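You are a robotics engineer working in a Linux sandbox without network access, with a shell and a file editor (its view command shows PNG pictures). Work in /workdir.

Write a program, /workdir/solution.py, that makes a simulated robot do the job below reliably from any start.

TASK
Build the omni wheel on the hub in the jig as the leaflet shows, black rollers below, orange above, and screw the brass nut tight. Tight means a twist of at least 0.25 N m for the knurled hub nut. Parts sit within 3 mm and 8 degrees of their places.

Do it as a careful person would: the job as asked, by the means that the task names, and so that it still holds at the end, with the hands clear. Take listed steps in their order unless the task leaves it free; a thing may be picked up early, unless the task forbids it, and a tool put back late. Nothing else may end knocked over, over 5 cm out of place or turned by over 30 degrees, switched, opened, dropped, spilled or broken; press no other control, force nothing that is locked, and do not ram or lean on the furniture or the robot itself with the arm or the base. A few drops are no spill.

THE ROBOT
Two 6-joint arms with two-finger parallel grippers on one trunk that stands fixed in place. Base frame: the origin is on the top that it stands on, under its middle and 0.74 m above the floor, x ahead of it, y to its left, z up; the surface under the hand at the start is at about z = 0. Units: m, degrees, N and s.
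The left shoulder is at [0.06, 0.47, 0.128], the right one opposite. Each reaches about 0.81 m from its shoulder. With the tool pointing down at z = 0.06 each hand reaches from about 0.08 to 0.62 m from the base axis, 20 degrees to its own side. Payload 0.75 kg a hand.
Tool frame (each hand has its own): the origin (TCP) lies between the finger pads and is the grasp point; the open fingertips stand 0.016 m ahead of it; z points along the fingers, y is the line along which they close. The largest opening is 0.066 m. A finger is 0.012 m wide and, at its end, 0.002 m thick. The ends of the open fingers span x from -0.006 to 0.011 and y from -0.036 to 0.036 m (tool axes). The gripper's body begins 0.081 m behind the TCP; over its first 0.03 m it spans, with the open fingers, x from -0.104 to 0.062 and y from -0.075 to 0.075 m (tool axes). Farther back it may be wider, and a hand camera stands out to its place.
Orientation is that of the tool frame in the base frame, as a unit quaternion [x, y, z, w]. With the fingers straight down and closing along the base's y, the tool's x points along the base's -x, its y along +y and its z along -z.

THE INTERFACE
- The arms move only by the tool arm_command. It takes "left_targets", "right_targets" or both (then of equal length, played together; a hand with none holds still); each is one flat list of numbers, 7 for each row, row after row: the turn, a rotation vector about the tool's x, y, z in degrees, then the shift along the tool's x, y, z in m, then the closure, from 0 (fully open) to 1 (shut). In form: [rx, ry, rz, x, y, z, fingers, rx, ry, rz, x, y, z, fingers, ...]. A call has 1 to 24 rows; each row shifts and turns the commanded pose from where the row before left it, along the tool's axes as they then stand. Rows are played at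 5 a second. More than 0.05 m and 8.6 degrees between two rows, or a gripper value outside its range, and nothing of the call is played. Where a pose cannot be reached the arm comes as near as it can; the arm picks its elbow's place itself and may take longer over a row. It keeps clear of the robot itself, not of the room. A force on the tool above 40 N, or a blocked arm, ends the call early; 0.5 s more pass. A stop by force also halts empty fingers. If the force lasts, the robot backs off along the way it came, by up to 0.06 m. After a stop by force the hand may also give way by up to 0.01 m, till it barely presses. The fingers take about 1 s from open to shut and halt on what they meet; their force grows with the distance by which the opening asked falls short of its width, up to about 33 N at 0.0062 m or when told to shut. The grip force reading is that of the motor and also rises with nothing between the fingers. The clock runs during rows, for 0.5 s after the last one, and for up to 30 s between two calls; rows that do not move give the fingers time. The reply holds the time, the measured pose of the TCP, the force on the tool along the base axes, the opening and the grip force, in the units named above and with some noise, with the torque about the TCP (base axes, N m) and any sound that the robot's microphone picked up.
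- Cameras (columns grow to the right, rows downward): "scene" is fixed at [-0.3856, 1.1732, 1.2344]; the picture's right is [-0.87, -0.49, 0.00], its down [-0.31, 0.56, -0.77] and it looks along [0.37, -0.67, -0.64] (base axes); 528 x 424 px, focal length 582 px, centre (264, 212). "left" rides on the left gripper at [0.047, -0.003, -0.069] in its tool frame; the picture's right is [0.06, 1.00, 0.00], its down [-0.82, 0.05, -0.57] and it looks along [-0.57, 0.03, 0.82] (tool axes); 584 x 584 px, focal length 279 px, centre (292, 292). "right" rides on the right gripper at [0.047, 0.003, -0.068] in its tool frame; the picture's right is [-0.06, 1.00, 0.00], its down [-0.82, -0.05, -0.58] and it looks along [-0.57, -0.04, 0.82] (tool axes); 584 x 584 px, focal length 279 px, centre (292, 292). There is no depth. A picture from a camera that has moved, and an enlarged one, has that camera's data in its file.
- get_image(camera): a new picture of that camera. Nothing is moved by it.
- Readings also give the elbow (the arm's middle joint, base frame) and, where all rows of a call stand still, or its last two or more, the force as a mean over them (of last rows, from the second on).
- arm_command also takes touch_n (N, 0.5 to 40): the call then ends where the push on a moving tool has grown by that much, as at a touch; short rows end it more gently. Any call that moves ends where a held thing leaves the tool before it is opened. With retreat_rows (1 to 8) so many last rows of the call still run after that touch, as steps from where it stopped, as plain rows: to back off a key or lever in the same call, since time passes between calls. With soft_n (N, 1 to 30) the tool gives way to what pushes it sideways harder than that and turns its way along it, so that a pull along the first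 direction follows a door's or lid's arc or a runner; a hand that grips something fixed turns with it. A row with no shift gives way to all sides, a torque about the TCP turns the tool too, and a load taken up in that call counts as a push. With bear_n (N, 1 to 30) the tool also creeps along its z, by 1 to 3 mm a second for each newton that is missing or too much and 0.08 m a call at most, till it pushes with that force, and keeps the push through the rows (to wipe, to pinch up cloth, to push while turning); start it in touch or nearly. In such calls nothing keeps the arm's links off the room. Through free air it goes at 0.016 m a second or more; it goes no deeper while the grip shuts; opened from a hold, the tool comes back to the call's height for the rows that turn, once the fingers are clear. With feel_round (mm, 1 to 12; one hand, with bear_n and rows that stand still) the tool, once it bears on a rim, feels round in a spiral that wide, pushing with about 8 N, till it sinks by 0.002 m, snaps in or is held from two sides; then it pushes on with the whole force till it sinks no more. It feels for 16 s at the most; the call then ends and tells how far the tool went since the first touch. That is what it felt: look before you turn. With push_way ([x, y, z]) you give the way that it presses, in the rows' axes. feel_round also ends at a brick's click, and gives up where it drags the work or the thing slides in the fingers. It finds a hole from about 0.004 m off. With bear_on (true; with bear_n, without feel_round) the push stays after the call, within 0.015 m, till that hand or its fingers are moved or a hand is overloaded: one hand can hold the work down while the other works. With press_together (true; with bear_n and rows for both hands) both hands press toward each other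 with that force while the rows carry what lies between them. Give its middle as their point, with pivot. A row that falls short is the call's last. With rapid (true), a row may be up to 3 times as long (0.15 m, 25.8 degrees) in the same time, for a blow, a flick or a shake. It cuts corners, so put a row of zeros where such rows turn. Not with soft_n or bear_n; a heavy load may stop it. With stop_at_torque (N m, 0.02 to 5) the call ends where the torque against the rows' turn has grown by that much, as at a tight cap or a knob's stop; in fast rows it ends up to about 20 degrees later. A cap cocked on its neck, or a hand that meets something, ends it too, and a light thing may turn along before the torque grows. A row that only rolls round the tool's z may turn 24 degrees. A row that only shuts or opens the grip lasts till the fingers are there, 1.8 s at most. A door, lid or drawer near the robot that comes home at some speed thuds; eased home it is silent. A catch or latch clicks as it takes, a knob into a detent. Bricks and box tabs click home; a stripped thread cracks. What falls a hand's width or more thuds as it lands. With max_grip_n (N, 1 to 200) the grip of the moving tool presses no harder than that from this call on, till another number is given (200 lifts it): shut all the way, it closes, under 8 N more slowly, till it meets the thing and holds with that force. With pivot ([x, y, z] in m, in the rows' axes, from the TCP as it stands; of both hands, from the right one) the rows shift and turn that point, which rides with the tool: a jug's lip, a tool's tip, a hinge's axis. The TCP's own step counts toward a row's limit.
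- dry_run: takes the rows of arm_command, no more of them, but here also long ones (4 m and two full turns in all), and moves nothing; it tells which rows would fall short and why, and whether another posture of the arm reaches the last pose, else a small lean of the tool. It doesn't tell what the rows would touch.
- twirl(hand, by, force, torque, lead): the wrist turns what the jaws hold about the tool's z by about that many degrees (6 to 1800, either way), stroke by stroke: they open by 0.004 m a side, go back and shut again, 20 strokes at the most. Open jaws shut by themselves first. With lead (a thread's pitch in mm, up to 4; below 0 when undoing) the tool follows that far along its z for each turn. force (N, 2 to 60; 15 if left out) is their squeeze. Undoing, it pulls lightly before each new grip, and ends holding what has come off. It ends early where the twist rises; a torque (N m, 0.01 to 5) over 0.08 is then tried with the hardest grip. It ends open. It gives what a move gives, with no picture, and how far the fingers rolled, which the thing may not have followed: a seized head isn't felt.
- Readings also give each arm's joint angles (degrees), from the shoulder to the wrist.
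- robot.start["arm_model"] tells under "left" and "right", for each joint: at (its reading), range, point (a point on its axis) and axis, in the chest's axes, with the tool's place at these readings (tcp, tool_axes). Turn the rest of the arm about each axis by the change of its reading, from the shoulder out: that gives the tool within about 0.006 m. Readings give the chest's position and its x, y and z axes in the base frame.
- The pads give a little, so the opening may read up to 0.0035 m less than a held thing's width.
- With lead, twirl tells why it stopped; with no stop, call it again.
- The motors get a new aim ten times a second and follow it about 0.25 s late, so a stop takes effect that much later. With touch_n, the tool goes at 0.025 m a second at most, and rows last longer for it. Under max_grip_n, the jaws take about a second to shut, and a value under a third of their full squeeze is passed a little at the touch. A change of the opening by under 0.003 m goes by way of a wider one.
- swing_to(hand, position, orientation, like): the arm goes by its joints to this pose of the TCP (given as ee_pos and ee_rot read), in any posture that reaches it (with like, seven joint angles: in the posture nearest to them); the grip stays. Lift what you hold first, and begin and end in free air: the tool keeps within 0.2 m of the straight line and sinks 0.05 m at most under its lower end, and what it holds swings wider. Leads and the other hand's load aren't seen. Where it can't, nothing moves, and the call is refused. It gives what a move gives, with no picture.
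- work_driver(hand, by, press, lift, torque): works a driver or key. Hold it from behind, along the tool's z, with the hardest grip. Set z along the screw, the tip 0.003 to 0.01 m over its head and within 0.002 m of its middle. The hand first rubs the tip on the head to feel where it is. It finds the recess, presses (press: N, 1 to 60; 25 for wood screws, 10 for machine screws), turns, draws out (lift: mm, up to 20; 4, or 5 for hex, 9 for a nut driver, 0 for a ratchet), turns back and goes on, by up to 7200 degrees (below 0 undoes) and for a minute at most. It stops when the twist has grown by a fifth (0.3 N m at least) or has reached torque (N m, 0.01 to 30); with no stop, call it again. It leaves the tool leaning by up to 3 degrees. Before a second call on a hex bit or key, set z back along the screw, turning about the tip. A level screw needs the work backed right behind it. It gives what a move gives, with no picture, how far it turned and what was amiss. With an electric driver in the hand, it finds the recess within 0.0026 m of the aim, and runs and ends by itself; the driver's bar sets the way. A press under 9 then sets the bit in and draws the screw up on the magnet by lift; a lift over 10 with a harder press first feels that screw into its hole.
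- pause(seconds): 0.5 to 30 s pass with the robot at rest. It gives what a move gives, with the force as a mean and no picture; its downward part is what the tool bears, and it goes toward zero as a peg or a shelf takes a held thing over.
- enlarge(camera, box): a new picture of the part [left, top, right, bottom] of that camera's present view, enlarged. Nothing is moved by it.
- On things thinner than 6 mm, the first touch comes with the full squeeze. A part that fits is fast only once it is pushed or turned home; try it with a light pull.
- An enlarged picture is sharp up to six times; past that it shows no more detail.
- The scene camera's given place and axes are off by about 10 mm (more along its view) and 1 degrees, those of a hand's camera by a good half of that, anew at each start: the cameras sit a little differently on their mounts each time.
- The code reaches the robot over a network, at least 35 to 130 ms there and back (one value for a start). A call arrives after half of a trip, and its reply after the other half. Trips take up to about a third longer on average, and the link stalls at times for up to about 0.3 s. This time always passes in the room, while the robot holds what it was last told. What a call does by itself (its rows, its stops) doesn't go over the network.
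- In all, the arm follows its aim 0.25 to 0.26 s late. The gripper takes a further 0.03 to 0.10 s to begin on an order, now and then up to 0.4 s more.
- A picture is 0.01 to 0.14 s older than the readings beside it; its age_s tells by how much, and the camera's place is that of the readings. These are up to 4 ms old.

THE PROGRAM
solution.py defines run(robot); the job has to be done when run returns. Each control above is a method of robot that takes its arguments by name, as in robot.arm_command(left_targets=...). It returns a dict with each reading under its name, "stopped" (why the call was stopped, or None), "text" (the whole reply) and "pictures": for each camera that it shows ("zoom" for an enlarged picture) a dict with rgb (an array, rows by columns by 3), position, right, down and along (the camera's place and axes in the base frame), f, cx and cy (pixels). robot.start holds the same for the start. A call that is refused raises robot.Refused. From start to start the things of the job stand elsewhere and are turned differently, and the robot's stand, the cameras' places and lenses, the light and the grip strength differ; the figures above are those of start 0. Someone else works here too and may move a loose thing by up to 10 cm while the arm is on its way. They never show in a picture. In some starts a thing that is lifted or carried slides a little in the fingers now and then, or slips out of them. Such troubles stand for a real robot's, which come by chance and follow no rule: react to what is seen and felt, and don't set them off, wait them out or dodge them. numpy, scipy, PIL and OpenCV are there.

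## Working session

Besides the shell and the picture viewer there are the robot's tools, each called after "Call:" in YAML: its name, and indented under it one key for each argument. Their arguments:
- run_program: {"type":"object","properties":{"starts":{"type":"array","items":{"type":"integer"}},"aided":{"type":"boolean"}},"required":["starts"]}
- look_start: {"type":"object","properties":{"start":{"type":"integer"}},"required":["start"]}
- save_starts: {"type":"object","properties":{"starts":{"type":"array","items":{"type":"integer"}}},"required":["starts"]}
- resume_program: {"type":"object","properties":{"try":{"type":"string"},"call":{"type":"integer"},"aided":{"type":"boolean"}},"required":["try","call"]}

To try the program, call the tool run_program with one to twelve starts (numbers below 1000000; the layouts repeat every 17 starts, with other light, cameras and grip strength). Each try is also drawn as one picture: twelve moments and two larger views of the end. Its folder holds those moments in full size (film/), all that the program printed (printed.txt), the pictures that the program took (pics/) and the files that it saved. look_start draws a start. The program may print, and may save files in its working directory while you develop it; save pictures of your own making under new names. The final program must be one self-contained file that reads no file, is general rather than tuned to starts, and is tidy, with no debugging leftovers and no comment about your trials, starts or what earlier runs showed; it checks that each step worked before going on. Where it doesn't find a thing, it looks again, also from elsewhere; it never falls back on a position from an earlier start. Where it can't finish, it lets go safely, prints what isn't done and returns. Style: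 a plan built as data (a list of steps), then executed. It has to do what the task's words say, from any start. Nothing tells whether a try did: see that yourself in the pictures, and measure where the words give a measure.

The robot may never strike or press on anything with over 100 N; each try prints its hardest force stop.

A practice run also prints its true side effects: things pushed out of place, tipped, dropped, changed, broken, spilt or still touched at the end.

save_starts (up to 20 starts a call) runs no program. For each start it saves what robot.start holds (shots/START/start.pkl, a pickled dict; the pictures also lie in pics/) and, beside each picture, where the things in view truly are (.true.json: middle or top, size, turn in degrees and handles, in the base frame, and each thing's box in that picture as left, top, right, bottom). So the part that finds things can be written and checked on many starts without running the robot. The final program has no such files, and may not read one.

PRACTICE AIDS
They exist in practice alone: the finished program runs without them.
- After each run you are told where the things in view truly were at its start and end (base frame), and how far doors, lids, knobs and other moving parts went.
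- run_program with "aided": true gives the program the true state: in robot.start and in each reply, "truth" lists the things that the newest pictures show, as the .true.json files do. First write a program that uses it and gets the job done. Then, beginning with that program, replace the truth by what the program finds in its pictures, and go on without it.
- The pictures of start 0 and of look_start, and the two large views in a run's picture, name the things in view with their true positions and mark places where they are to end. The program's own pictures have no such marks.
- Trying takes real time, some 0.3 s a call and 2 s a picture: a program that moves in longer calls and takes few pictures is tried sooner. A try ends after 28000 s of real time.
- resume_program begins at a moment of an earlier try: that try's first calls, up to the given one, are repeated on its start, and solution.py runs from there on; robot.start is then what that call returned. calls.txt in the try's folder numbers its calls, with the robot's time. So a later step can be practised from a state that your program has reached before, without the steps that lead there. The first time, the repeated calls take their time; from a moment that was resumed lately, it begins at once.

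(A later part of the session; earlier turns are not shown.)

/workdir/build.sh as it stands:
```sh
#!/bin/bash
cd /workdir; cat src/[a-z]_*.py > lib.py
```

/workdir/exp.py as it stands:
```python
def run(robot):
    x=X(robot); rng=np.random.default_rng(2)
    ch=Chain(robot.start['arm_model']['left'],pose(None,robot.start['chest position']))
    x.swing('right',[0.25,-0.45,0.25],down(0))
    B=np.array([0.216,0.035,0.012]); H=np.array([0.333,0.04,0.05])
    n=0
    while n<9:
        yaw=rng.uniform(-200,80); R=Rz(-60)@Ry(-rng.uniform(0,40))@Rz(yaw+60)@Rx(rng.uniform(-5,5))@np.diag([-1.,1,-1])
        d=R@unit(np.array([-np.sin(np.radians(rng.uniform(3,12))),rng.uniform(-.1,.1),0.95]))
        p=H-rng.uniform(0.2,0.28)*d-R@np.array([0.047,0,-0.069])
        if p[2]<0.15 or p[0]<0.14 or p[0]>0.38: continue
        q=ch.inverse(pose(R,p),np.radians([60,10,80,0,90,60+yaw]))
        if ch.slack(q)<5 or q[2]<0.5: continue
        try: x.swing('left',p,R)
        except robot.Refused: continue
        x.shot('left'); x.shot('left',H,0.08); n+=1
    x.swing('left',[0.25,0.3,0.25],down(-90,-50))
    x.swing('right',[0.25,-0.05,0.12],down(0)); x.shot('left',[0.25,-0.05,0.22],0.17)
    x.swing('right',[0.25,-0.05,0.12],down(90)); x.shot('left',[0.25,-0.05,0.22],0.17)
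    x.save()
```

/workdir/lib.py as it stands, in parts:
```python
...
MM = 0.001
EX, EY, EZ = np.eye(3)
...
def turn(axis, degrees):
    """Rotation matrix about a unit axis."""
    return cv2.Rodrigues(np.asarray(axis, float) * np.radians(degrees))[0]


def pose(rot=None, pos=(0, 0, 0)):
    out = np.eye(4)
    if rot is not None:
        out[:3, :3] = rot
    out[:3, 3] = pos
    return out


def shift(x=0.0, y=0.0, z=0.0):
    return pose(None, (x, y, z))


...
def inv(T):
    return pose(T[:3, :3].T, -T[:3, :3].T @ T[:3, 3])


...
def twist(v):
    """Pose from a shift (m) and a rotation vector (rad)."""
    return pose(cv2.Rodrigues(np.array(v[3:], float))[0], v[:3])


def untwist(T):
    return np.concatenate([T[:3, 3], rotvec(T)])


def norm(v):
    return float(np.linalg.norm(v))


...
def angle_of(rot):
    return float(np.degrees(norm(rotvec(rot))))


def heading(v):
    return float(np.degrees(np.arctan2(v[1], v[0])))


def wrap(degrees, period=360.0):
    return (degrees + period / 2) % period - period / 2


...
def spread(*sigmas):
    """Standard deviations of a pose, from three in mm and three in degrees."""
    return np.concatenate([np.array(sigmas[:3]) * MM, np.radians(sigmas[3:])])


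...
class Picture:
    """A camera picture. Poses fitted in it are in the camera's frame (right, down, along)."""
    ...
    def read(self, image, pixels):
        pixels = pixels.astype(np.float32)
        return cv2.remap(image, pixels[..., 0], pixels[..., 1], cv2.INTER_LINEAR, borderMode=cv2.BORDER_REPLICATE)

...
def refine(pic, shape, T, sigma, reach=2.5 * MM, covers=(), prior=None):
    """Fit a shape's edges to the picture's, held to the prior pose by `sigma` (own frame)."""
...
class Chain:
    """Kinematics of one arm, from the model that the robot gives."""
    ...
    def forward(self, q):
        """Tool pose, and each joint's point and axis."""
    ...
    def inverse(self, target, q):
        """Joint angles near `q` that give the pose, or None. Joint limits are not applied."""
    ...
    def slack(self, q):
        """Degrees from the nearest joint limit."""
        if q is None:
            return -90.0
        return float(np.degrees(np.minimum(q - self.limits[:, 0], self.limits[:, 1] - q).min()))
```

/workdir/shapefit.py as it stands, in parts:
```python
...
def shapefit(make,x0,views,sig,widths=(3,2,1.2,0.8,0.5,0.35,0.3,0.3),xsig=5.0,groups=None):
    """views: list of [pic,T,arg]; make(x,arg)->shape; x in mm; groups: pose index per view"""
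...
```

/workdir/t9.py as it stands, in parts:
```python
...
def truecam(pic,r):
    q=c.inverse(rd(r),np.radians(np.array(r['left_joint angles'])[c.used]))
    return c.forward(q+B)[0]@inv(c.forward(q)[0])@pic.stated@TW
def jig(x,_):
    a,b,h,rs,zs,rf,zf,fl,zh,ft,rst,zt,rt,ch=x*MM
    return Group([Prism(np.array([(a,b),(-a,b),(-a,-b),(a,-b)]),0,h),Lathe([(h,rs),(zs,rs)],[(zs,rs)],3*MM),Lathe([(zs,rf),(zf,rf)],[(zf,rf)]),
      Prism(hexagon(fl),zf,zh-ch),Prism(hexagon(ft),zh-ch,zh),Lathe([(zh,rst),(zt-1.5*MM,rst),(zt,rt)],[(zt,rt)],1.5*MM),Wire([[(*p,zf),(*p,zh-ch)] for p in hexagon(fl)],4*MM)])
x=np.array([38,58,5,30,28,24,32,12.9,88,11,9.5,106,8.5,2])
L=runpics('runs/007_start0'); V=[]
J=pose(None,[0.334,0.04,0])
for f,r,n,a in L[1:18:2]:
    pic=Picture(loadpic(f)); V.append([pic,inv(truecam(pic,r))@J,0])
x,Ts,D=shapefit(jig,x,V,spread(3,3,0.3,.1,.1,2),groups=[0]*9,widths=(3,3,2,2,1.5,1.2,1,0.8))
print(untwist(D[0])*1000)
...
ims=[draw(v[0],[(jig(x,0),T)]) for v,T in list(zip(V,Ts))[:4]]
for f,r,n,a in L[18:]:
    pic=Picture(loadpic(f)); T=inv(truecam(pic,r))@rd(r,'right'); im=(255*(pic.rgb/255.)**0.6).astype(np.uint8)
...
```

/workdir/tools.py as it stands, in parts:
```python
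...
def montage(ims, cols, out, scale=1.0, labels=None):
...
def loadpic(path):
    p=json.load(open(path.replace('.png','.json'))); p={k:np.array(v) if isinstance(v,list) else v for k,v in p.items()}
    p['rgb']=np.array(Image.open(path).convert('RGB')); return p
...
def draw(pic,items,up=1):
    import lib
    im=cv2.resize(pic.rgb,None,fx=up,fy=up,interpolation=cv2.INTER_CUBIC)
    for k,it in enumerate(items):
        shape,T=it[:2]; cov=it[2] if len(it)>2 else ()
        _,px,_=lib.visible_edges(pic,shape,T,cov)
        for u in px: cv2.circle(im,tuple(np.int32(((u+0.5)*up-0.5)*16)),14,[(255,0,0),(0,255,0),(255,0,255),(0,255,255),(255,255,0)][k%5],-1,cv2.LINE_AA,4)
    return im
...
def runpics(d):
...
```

View /workdir/tmp/m1.png

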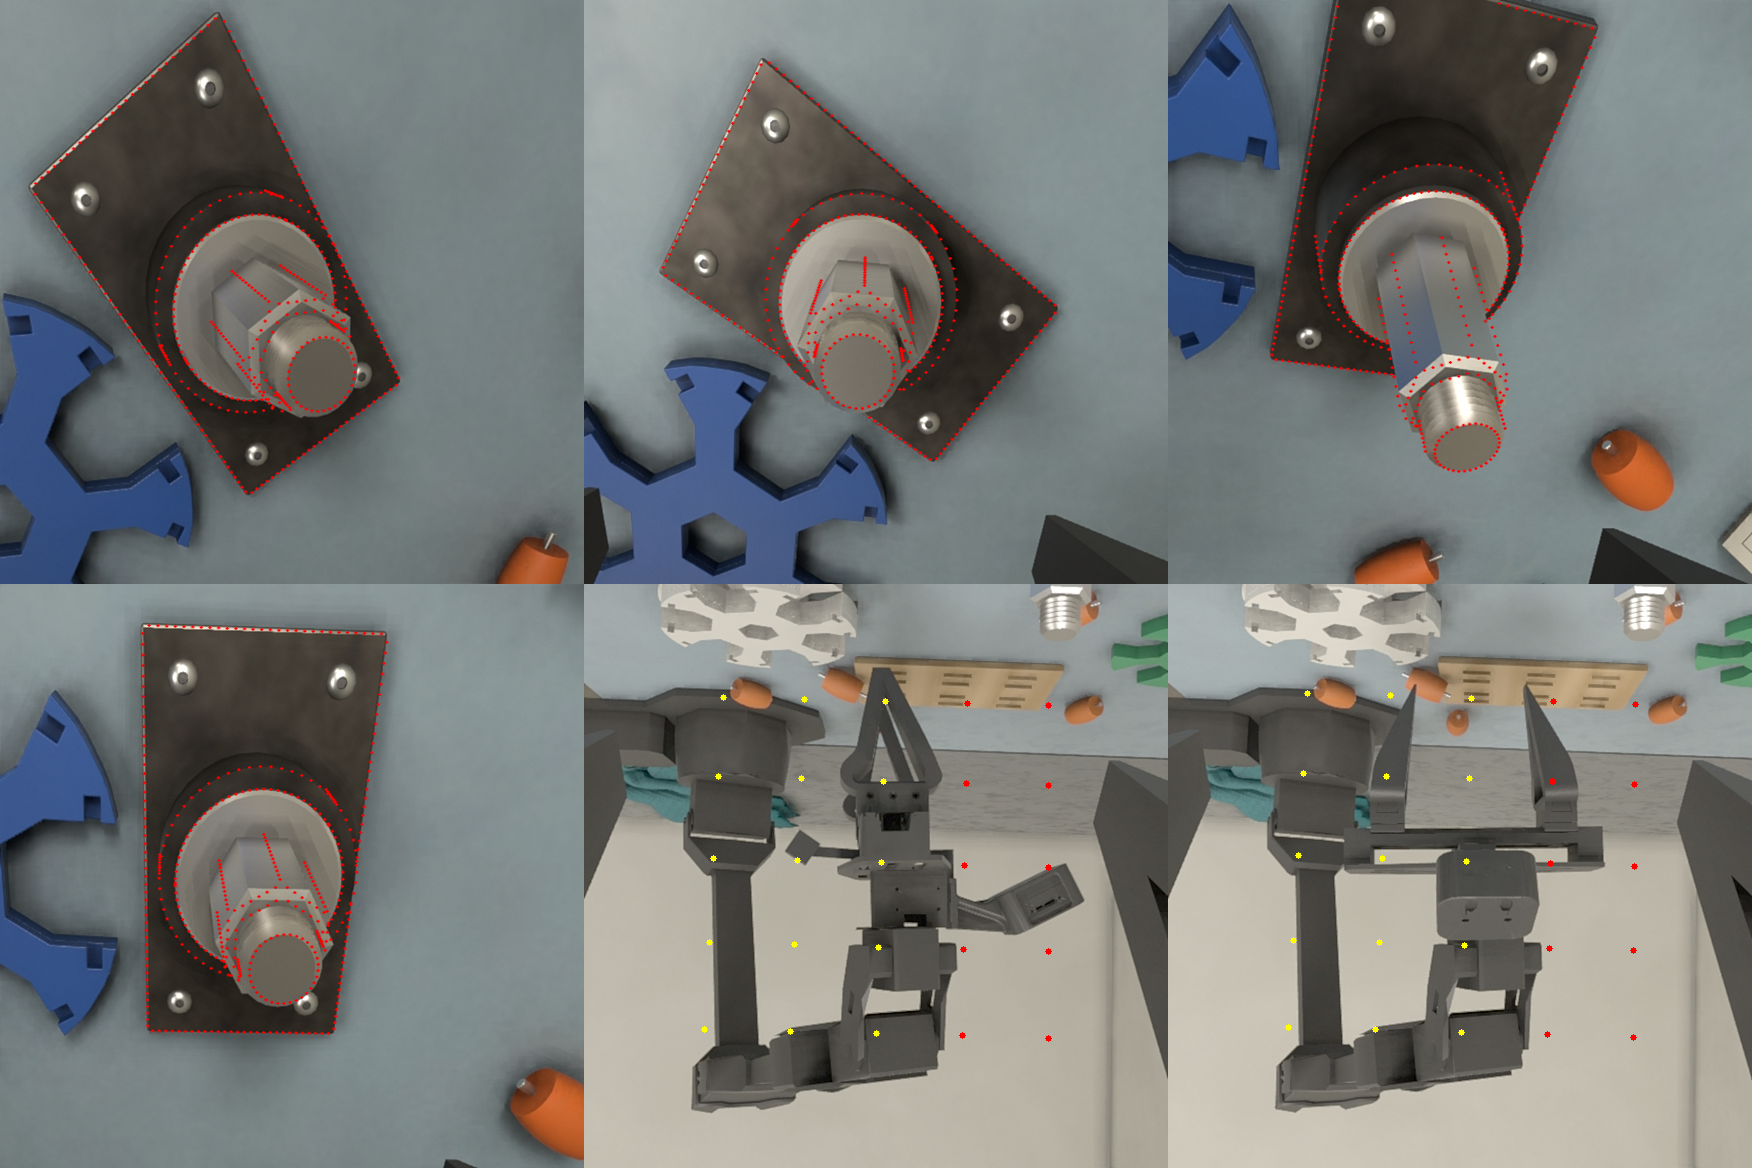

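```bash
cd /workdir; python3 - <<'EOF'
s=open('t9.py').read()
s=s.replace('[(a,b),(-a,b),(-a,-b),(a,-b)]','[(b,a),(-b,a),(-b,-a),(b,-a)]').replace('J=pose(None,[0.334,0.04,0])','J=pose(turn(EZ,-90),[0.3307,0.04,0])').replace('[38,58,5,30,28,24,32,12.9,88,11,9.5,106,8.5,2]','[34.7,59.6,5.4,30,30,25.1,34.2,12.9,88,11,10,104.6,8.3,2]').replace('widths=(3,3,2,2,1.5,1.2,1,0.8)','widths=(1.5,1.2,1,0.8,0.5,0.5)').replace('zt-1.5*MM','zt-2*MM')
s=s[:s.index('for f,r,n,a in L[18:]')]+'''
pic=Picture(loadpic('runs/005_start0/pics/012_zoom.png')); r=runpics('runs/005_start0')[2][1]
f=refine(pic,jig(x,0),inv(truecam(pic,r))@J,spread(3,3,3,1,1,1)); 
montage([ims[0][150:450,130:430],ims[2][180:480,130:430],draw(pic,[(jig(x,0),f.T)])[170:530,110:470]],3,'tmp/m1.png',scale=1.6)
'''
open('t9.py','w').write(s)
EOF
python3 t9.py
```

```text
x [ 34.64  59.51   5.43  29.99  30.5   25.08  34.5   13.04  89.15  11.01   9.86 105.01   8.01   2.39] 
 +- [0.05 0.06 0.34 0.05 0.37 0.05 0.35 0.05 0.39 0.09 0.07 0.34 0.07 0.31] score 0.707
[ 0.02 -0.09  0.01  2.88 -1.33  2.18]
x [ 34.58  59.36   5.69  29.97  30.5   25.12  34.61  13.05  89.02  10.99   9.93 104.91   7.94   2.27] 
 +- [0.06 0.09 0.42 0.05 0.4  0.05 0.39 0.03 0.36 0.06 0.05 0.33 0.04 0.17] score 0.763
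```

View /workdir/tmp/m1.png

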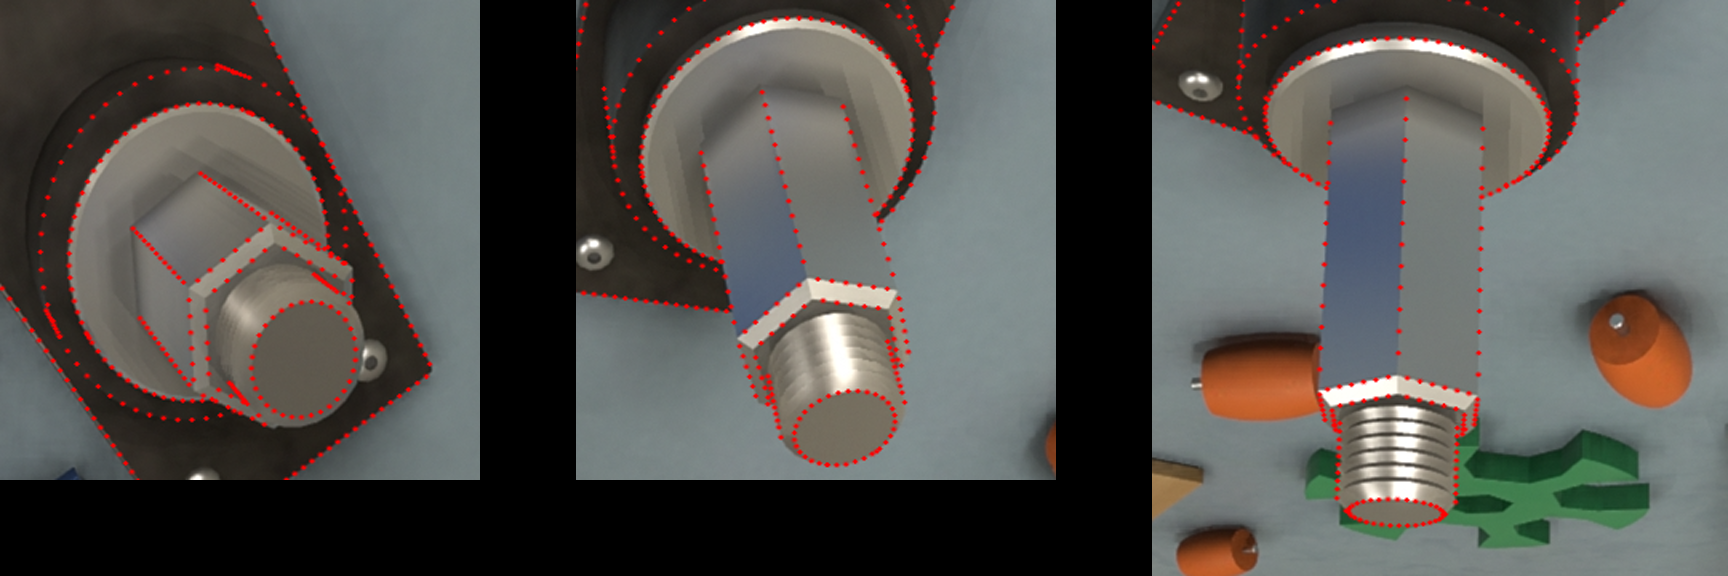

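```bash
cd /workdir; cat > src/f_arm.py <<'EOF'


class Trouble(Exception):
    """A step did not work as planned."""


FULL_OPENING = 66 * MM
DOWN = np.diag([-1.0, 1.0, -1.0])


class Arm:
    """One arm. Poses are true poses of the tool: the readings, corrected by the calibration."""

    def __init__(self, robot, side):
        start = robot.start
        self.robot, self.side = robot, side
        self.sign = 1 if side == "left" else -1
        self.chain = Chain(start["arm_model"][side], pose(np.array(start["chest axes"]).T, start["chest position"]))
        self.offsets = np.zeros(6)
        self.q = np.radians(np.array(start[side + "_joint angles"])[self.chain.used])
        self.take(start)
        self.stated_mount = inv(self.read) @ Picture(start["pictures"][side]).stated
        self.mount = self.stated_mount.copy()
        self.closure = 0.0
        self.aim, self.aim_known = self.q.copy(), False
        self.lag = {1: np.radians([0.2, -0.2, -0.15, 0.1, 0.35, 0.25]),
                    -1: np.radians([-0.2, -1.3, -1.0, -0.1, -0.15, -0.25])}

    def take(self, reply):
        """Keep the readings of a reply."""
        side = self.side
        self.read = pose(Rotation.from_quat(reply[side + "_ee_rot"]).as_matrix(), reply[side + "_ee_pos"])
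        listed = np.radians(np.array(reply[side + "_joint angles"])[self.chain.used])
        solved = self.chain.inverse(self.read, listed)
        self.q = listed if solved is None else solved
        self.opening = float(reply[side + "_opening"])
        self.force = np.array(reply[side + "_contact_force"])
        return reply

    @property
    def tool(self):
        return self.chain.forward(self.q + self.offsets)[0]

    def facing(self, point):
        """Heading from the shoulder to a point."""
        return heading(np.asarray(point)[:2] - self.chain.shoulder[:2])

    def outward(self, azimuth, radius, z, lean=0.0, roll=0.0):
        """A pose given about the shoulder, with the fingers leaning outward."""
        around = turn(EZ, azimuth)
        place = around @ [radius, 0, z] + self.chain.shoulder * (1, 1, 0)
        return pose(around @ turn(EY, -lean) @ turn(EZ, roll) @ DOWN, place)

    def solve(self, T, near=None):
        """Joint readings that put the tool at a pose, or None."""
        if near is None:
            azimuth = self.facing(T[:3, 3])
            roll = heading(-T[:3, 0]) - azimuth
            near = np.radians([-self.sign * azimuth, 10, 80, 0, 80, self.sign * wrap(roll)])
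        q = self.chain.inverse(T, near + self.offsets)
        return None if q is None else q - self.offsets

    def swing(self, q):
        """Go to joint angles through free air; afterwards the commanded pose is known exactly."""
        aim = q + (self.lag[1] + self.lag[-1]) / 2
        T = self.chain.forward(aim)[0]
        like = np.zeros(7)
        like[self.chain.used] = np.degrees(aim)
        reply = self.take(self.robot.swing_to(hand=self.side, position=T[:3, 3].tolist(), like=like.tolist(),
                                              orientation=Rotation.from_matrix(T[:3, :3]).as_quat().tolist()))
        self.aim, self.aim_known = aim, not reply["stopped"]
        return reply

    def play(self, aims, **options):
        """Send joint aims as rows. False if the robot stopped early."""
        rows, last = [], self.chain.forward(self.aim)[0]
        for aim in aims:
            step = untwist(inv(last) @ self.chain.forward(aim)[0])
            count = int(max(norm(step[:3]) / 0.04, np.degrees(norm(step[3:])) / 7.5)) + 1
            for part in np.arange(1, count + 1) / count:
                T = self.chain.forward(self.aim + part * (aim - self.aim))[0]
                step = untwist(inv(last) @ T)
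                rows.append([*np.degrees(step[3:]), *step[:3], self.closure])
                last = T
            self.aim = np.array(aim)
        for chunk in np.array_split(np.array(rows), (len(rows) + 23) // 24):
            reply = self.take(self.robot.arm_command(**{self.side + "_targets": chunk.ravel().tolist()}, **options))
            if reply["stopped"]:
                self.aim, self.aim_known = self.q + (self.lag[1] + self.lag[-1]) / 2, False
                return False
        return True

    def follow(self, path, free=True, still=np.radians(0.03)):
        """Run along joint angles. Each aim is set ahead by the joint's friction; free moves teach how far."""
        start, aims = self.q.copy(), []
        mark, ahead, run = self.q.copy(), self.aim - self.q, np.zeros(6)
        for q in path:
            step = np.where(np.abs(q - mark) > still, q - mark, 0.0)
            ahead = np.where(step > 0, self.lag[1], np.where(step < 0, self.lag[-1], ahead))
            run = np.where(step * run >= 0, run + step, step)
            mark = mark + step
            aims.append(mark + ahead)
        if not self.play(aims + aims[-1:]):
            return False
        for k in np.flatnonzero(run) if free else ():
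            way = int(np.sign(run[k]))
            short = (mark[k] - self.q[k]) * way
            if abs(self.q[k] - start[k]) < 0.3 * min(abs(run[k]), np.radians(0.3)):
                short = min(short, np.radians(0.25))
            self.lag[way][k] += way * short
        return True

    def miss(self, T):
        """How far the tool is from a pose: metres, with a degree counted as one millimetre."""
        error = inv(T) @ self.tool
        return norm(error[:3, 3]) + max(0.0, angle_of(error) - 0.2) * MM

    def straight(self, T, step):
        """Joint angles along the straight line to a pose, easing in and out."""
        start = self.tool
        whole = untwist(inv(start) @ T)
        count = int(max(norm(whole[:3]) / step, np.degrees(norm(whole[3:])) / 4)) + 1
        parts = np.arange(1, count + 1) / count
        path, q = [], self.q
        for part in parts + 0.5 * (0.5 - 0.5 * np.cos(np.pi * parts) - parts):
            q = self.solve(start @ twist(part * whole), q)
            if self.chain.slack(q) < 1:
                raise Trouble("the %s arm cannot reach the pose" % self.side)
            path.append(q)
        return path

    def move(self, T, step=8 * MM, within=1.0 * MM, tries=3):
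        """Go straight to a pose in free air, and correct what friction leaves."""
        for _ in range(tries):
            if self.miss(T) <= within:
                break
            if not self.follow(self.straight(T, step)):
                raise Trouble("the %s arm was stopped" % self.side)
        return self.miss(T) <= within

    def grip(self, opening, rows=2):
        self.closure = float(np.clip(1 - opening / FULL_OPENING, 0, 1))
        self.play([self.aim] * rows)
EOF
./build.sh
cat > exp.py <<'EOF'
import pickle
def run(robot):
    A={s:Arm(robot,s) for s in ('left','right')}; out=[]
    for s,a in A.items(): a.swing(a.solve(a.outward(a.sign*5,0.22,0.24)))
    if robot.start['left_ee_pos'][1]==0.1073:
      a=A['left']; rng=np.random.default_rng(0)
      for az,r,lean in ((-58,0.52,5),(-20,0.3,0)):
        T=a.outward(az,r,0.14,lean,40); a.move(T,0.025,tries=1); print('arrive',(a.tool-T)[:3,3]*1000,np.degrees(a.aim-a.q))
        for k in range(12):
            d=rng.normal(size=3)*[1,1,3][k%3]*MM-EZ*0.008*(k%4==0)+EZ*0.008*(k%4==2); T=shift(*d)@T; L=[]
            for i in range(4):
                a.move(T,0.004,within=0.00025,tries=1); L.append(a.miss(T)*1000)
            p=a.tool; a.take(robot.pause(seconds=2)); print(np.round(d*1000,1),np.round(L,2),'creep',np.round((a.tool-p)[:3,3]*1000,2))
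        print(np.degrees(a.lag[1]).round(2),np.degrees(a.lag[-1]).round(2))
    for s,a in A.items():
        for r,z,lean,azs in ((0.16,0.24,0,(0,-85)),(0.27,0.24,10,(-75,-10)),(0.40,0.24,20,(2,-35,-72))):
            for az in azs:
                a.swing(a.solve(a.outward(a.sign*az,r,z,lean)))
                out.append((s,'wide',a.opening,robot.get_image(camera=s)['pictures'][s]))
                if (r,az)==(0.27,-75):
                    for op in (0.025,0.066):
                        a.grip(op); out.append((s,'zoom',a.opening,robot.enlarge(camera=s,box=[142,140,442,440])['pictures']['zoom']))
        a.swing(a.solve(a.outward(a.sign*5,0.22,0.24)))
    pickle.dump(({k:v for k,v in robot.start.items()},out),open('survey.pkl','wb'))
EOF
cat lib.py exp.py > solution.py
```

```text
(no output)
```

Call:
run_program:
  starts: [0]

```text
start 0: the program ran to its end; ended at 220 s after 161 calls; force stops 0; side effects: none; picture: runs/008_start0/film.png
truly, at the start (base frame, m): slotted plate middle [0.216, 0.035, 0.006], turned 178.0 degrees; middle plate middle [0.145, -0.148, 0.015], turned -167.0 degrees; cover plate middle [0.503, -0.209, 0.006], turned 76.0 degrees; wheel roller middle [0.395, 0.22, 0.013], turned -65.0 degrees; wheel roller middle [0.278, 0.254, 0.013], turned -179.0 degrees; wheel roller middle [0.536, 0.38, 0.013], turned 121.0 degrees; wheel roller middle [0.451, 0.239, 0.013], turned -84.0 degrees; wheel roller middle [0.463, 0.391, 0.013], turned -61.0 degrees; wheel roller middle [0.424, 0.139, 0.013], turned -125.0 degrees; wheel roller middle [0.224, -0.432, 0.013], turned 86.0 degrees; wheel roller middle [0.458, -0.048, 0.013], turned -33.0 degrees; wheel roller middle [0.373, -0.13, 0.013], turned -138.0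 degrees; wheel roller middle [0.198, -0.298, 0.016], turned 170.0 degrees; wheel roller middle [0.442, -0.356, 0.013], turned 62.0 degrees; wheel roller middle [0.102, -0.344, 0.013], turned -47.0 degrees; knurled hub nut middle [0.294, 0.186, 0.007], turned -85.0 degrees
truly, at the end (base frame, m): slotted plate middle [0.216, 0.035, 0.006], turned 178.0 degrees; middle plate middle [0.145, -0.148, 0.015], turned -167.0 degrees; cover plate middle [0.503, -0.209, 0.006], turned 76.0 degrees; wheel roller middle [0.395, 0.22, 0.013], turned -65.0 degrees; wheel roller middle [0.278, 0.254, 0.013], turned -179.0 degrees; wheel roller middle [0.536, 0.38, 0.013], turned 121.0 degrees; wheel roller middle [0.451, 0.239, 0.013], turned -84.0 degrees; wheel roller middle [0.463, 0.391, 0.013], turned -61.0 degrees; wheel roller middle [0.424, 0.139, 0.013], turned -125.0 degrees; wheel roller middle [0.224, -0.432, 0.013], turned 86.0 degrees; wheel roller middle [0.458, -0.048, 0.013], turned -33.0 degrees; wheel roller middle [0.373, -0.13, 0.013], turned -138.0 degrees; wheel roller middle [0.198, -0.298, 0.016], turned 170.0 degrees; wheel roller middle [0.442, -0.356, 0.013], turned 62.0 degrees; wheel roller middle [0.102, -0.344, 0.013], turned -47.0 degrees; knurled hub nut middle [0.294, 0.186, 0.007], turned -85.0 degrees
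arrive [ 0.42978328  0.86122399 -0.89992484] [ 0.28286584 -0.19671444 -1.17051408 -0.05445911  0.39200817  0.07953514]
[ 0.1 -0.1 -7.4] [1.12 3.21 0.81 0.93] creep [-0.3 -0.4  0.6]
[ 0.1 -0.5  0.4] [1.62 0.98 0.62 1.24] creep [-0.1  0.1  0. ]
[3.9 2.8 5.9] [0.49 0.55 3.07 0.78] creep [ 0.1 -0.3  1. ]
[-1.3 -0.6  0. ] [1.07 0.53 1.33 1.44] creep [-0.2  0.3 -0.8]
[-2.3 -0.2 -9.2] [0.95 0.36 0.17 0.17] creep [-0.2  0.2  0.1]
[-2.2 -1.6 -0.9] [4.61 3.12 1.4  1.36] creep [0.  0.2 0.4]
[0.4 1.  7.9] [0.68 1.34 1.2  1.47] creep [-0.1  0.1 -0.2]
[ 1.4 -0.7  0.4] [1.03 0.59 0.71 1.51] creep [-0.1  0.2  0.4]
[  2.7   0.3 -10.2] [1.19 2.57 2.51 0.97] creep [ 0.2 -0.3  0.1]
[-0.9 -0.5  0.2] [0.96 2.01 1.52 1.58] creep [ 0.  -0.6  0.6]
[-1.  -0.2  7.8] [1.11 3.17 2.06 2.26] creep [-0.1  0.1 -0.5]
[1.6 0.6 1.1] [1.63 0.36 0.48 0.45] creep [ 0.1 -0.2 -0. ]
[ 0.22 -0.5  -0.08 -0.07  0.02  0.25] [-0.09 -2.07 -0.64 -0.08  0.04 -0.09]
arrive [ 0.2801855  -0.61787662  5.29953334] [-0.18908941 -1.25081944  0.12016336 -0.07332663 -0.07831647 -0.33680407]
[-0.7 -0.1 -7.2] [2.05 1.45 2.23 0.72] creep [-0.5  0.1 -0.4]
[ 1.5 -1.3  1.5] [2.06 1.66 0.43 1.55] creep [-0.2  0.2 -0.1]
[4.  2.3 8.8] [1.29 0.33 1.38 1.41] creep [-0.5  0.2 -0.2]
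[-0.3  1.5  2. ] [1.53 0.47 1.28 1.16] creep [ 0.3 -0.1  0.3]
[ 1.8  1.3 -7.6] [1.06 1.14 1.09 1.78] creep [-0.3  0.1 -0.1]
[-3.6 -0.   2. ] [1.25 1.09 2.94 1.89] creep [ 0.6 -0.3  0.4]
[-1.3  0.4  8.4] [1.48 1.28 1.2  0.66] creep [-0.4  0.2 -0.6]
[ 0.7 -1.2 -0.7] [0.55 0.47 2.13 1.  ] creep [-0.2  0.2 -0.5]
[-1.3 -3.5 -2.8] [0.61 0.41 0.41 0.36] creep [-0.2  0.2 -0. ]
[-0.5  0.3 -0.3] [0.83 1.19 1.21 0.87] creep [-0.3  0.2 -0.1]
[1.6 1.3 8.6] [1.47 1.41 2.35 0.67] creep [-0.3  0.1 -0.1]
[-6.6  0.2  2.1] [2.13 1.52 1.18 1.05] creep [-0.1  0.1  0.1]
[-0.01 -0.22 -0.09  0.01 -0.07 -0.17] [-0.13 -1.   -0.65 -0.22 -0.21  0.24]
```

```bash
cd /workdir; cp exp.py exp_survey.py; cat > exp.py <<'EOF'
import pickle
def run(robot):
    A={s:Arm(robot,s) for s in ('left','right')}; out=[]
    for s,a in A.items(): a.swing(a.solve(a.outward(a.sign*5,0.22,0.24)))
    a=A['left']; a.swing(a.solve(a.outward(-40,0.5,0.12,5,40)))
    def rec(tag):
        p=robot.enlarge(camera='left',box=[280,280,300,300])['pictures']['zoom']
        q=a.chain.inverse(Picture(p).stated@inv(a.stated_mount),a.q); out.append((tag,a.aim.copy(),q,a.q.copy(),a.force))
    d=np.radians([0.05,0.1,0.08,0.04,0.06,0.06])
    for k in range(5): a.play([a.aim]); rec('hold')
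    for sg,n in ((1,20),(-1,30),(1,25)):
        for k in range(n): a.play([a.aim+sg*d]); rec('step')
    for k in range(5): a.play([a.aim]); rec('hold')
    for sg,n in ((1,6),(-1,12),(1,10)):
        for k in range(n): a.play([a.aim+sg*d*3]); rec('big')
    for sg,n in ((1,3),(-1,7),(1,6)):
        for k in range(n): a.play([a.aim+sg*d*i for i in range(1,7)]); rec('ramp')
    pickle.dump(out,open('sys.pkl','wb'))
EOF
cat lib.py exp.py > solution.py; python3 -c "import matplotlib" 
```

```text
Traceback (most recent call last):
  File "<string>", line 1, in <module>
    import matplotlib
ModuleNotFoundError: No module named 'matplotlib'
```

Call:
run_program:
  starts: [0]

```text
start 0: the program ran to its end; ended at 156 s after 261 calls; force stops 0; side effects: none; picture: runs/009_start0/film.png
truly, at the start (base frame, m): slotted plate middle [0.216, 0.035, 0.006], turned 178.0 degrees; middle plate middle [0.145, -0.148, 0.015], turned -167.0 degrees; cover plate middle [0.503, -0.209, 0.006], turned 76.0 degrees; wheel roller middle [0.395, 0.22, 0.013], turned -65.0 degrees; wheel roller middle [0.278, 0.254, 0.013], turned -179.0 degrees; wheel roller middle [0.536, 0.38, 0.013], turned 121.0 degrees; wheel roller middle [0.451, 0.239, 0.013], turned -84.0 degrees; wheel roller middle [0.463, 0.391, 0.013], turned -61.0 degrees; wheel roller middle [0.424, 0.139, 0.013], turned -125.0 degrees; wheel roller middle [0.224, -0.432, 0.013], turned 86.0 degrees; wheel roller middle [0.458, -0.048, 0.013], turned -33.0 degrees; wheel roller middle [0.373, -0.13, 0.013], turned -138.0 degrees; wheel roller middle [0.198, -0.298, 0.016], turned 170.0 degrees; wheel roller middle [0.442, -0.356, 0.013], turned 62.0 degrees; wheel roller middle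 [0.102, -0.344, 0.013], turned -47.0 degrees; knurled hub nut middle [0.294, 0.186, 0.007], turned -85.0 degrees
truly, at the end (base frame, m): slotted plate middle [0.216, 0.035, 0.006], turned 178.0 degrees; middle plate middle [0.145, -0.148, 0.015], turned -167.0 degrees; cover plate middle [0.503, -0.209, 0.006], turned 76.0 degrees; wheel roller middle [0.395, 0.22, 0.013], turned -65.0 degrees; wheel roller middle [0.278, 0.254, 0.013], turned -179.0 degrees; wheel roller middle [0.536, 0.38, 0.013], turned 121.0 degrees; wheel roller middle [0.451, 0.239, 0.013], turned -84.0 degrees; wheel roller middle [0.463, 0.391, 0.013], turned -61.0 degrees; wheel roller middle [0.424, 0.139, 0.013], turned -125.0 degrees; wheel roller middle [0.224, -0.432, 0.013], turned 86.0 degrees; wheel roller middle [0.373, -0.13, 0.013], turned -138.0 degrees; wheel roller middle [0.198, -0.298, 0.016], turned 170.0 degrees; wheel roller middle [0.442, -0.356, 0.013], turned 62.0 degrees; wheel roller middle [0.102, -0.344, 0.013], turned -47.0 degrees; knurled hub nut middle [0.294, 0.186, 0.007], turned -85.0 degrees; hex hub middle [0.33, 0.04, 0.057], turned -90.0 degrees
```

```bash
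cd /workdir; cat >> tools.py <<'EOF'
def plot(series,w=1500,h=260,grid=None):
    im=np.full((h,w,3),255,np.uint8); lo=min(np.min(s) for s in series); hi=max(np.max(s) for s in series); n=max(len(s) for s in series)
    Y=lambda v:(h-10-(v-lo)/(hi-lo+1e-9)*(h-20))
    if grid:
        for g in np.arange(np.ceil(lo/grid),hi/grid): cv2.line(im,(0,int(Y(g*grid))),(w,int(Y(g*grid))),(215,215,215)); cv2.putText(im,'%.2f'%(g*grid),(0,int(Y(g*grid))),0,0.4,(0,0,0))
    for s,c in zip(series,[(0,0,255),(255,0,0),(0,150,0),(200,0,200)]):
        P=np.int32(np.column_stack([40+np.arange(len(s))*(w-50)/n,Y(np.array(s))])); cv2.polylines(im,[P],False,c,1,cv2.LINE_AA)
        for p in P: cv2.circle(im,tuple(p),2,c,-1)
    return im
EOF
python3 -c "
from tools import *
D=pickle.load(open('runs/009_start0/sys.pkl','rb')); A=np.degrees([d[1] for d in D]); Q=np.degrees([d[2] for d in D])
montage([plot([(A[:,j]-A[0,j]).clip(-9,9),Q[:,j]-A[0,j],A[:,j]-Q[:,j]],grid=0.5 if j in(1,2) else 0.25) for j in (0,1,2,4)],1,'tmp/m1.png')
print((np.degrees([d[3] for d in D])-Q).std(0))
for j in (0,1,2): print(np.round(np.diff(Q[4:80,j])*100).astype(int).tolist())"
```

```text
[0.03 0.04 0.08 0.05 0.08 0.06]
[-1, -1, 0, -1, 3, 5, -2, 23, 4, 2, -2, 1, -1, 13, 13, -1, 5, 3, 15, 1, -1, 0, 0, -1, 2, -2, -11, -9, 0, 2, -6, 0, -8, -6, -1, -8, -11, -8, -2, -1, -3, -10, -12, 0, -5, -18, -1, -1, -1, -7, 0, 0, 0, 2, 0, 0, 2, 1, 10, 6, 1, 24, -1, 7, 1, 9, 3, 2, 0, 0, 5, 5, 7, 13, 2]
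[7, 1, 4, 27, 2, 1, 0, 2, 16, 4, 36, 2, 2, 18, 15, 16, -4, 0, 31, 0, 8, -2, 2, 0, -1, 0, 1, 0, -1, -3, -1, -2, -1, -2, -4, -5, 5, -7, -32, -4, -1, -2, -2, -5, -40, 3, -3, -6, -46, 1, -3, -4, -1, -5, 1, 2, 1, -9, 6, -1, 5, -1, -2, 0, 9, 7, 29, 9, 8, 2, 2, 4, 19, 13, 4]
[-11, 2, 0, 10, -2, 25, 45, 3, -6, 15, 3, 1, 6, 18, -6, -4, 29, 5, -1, 28, -9, 3, -4, -2, -25, -5, -3, -17, -2, 0, -14, -1, -7, -21, -1, -11, -25, -4, -6, 2, -20, -2, -34, 2, 1, -14, -6, -1, 1, -27, -2, 11, -3, 6, -2, 7, 4, 15, -8, 32, -2, 32, 12, 5, 11, 6, 3, -2, 11, 7, 35, 23, 8, -7, 6]
```

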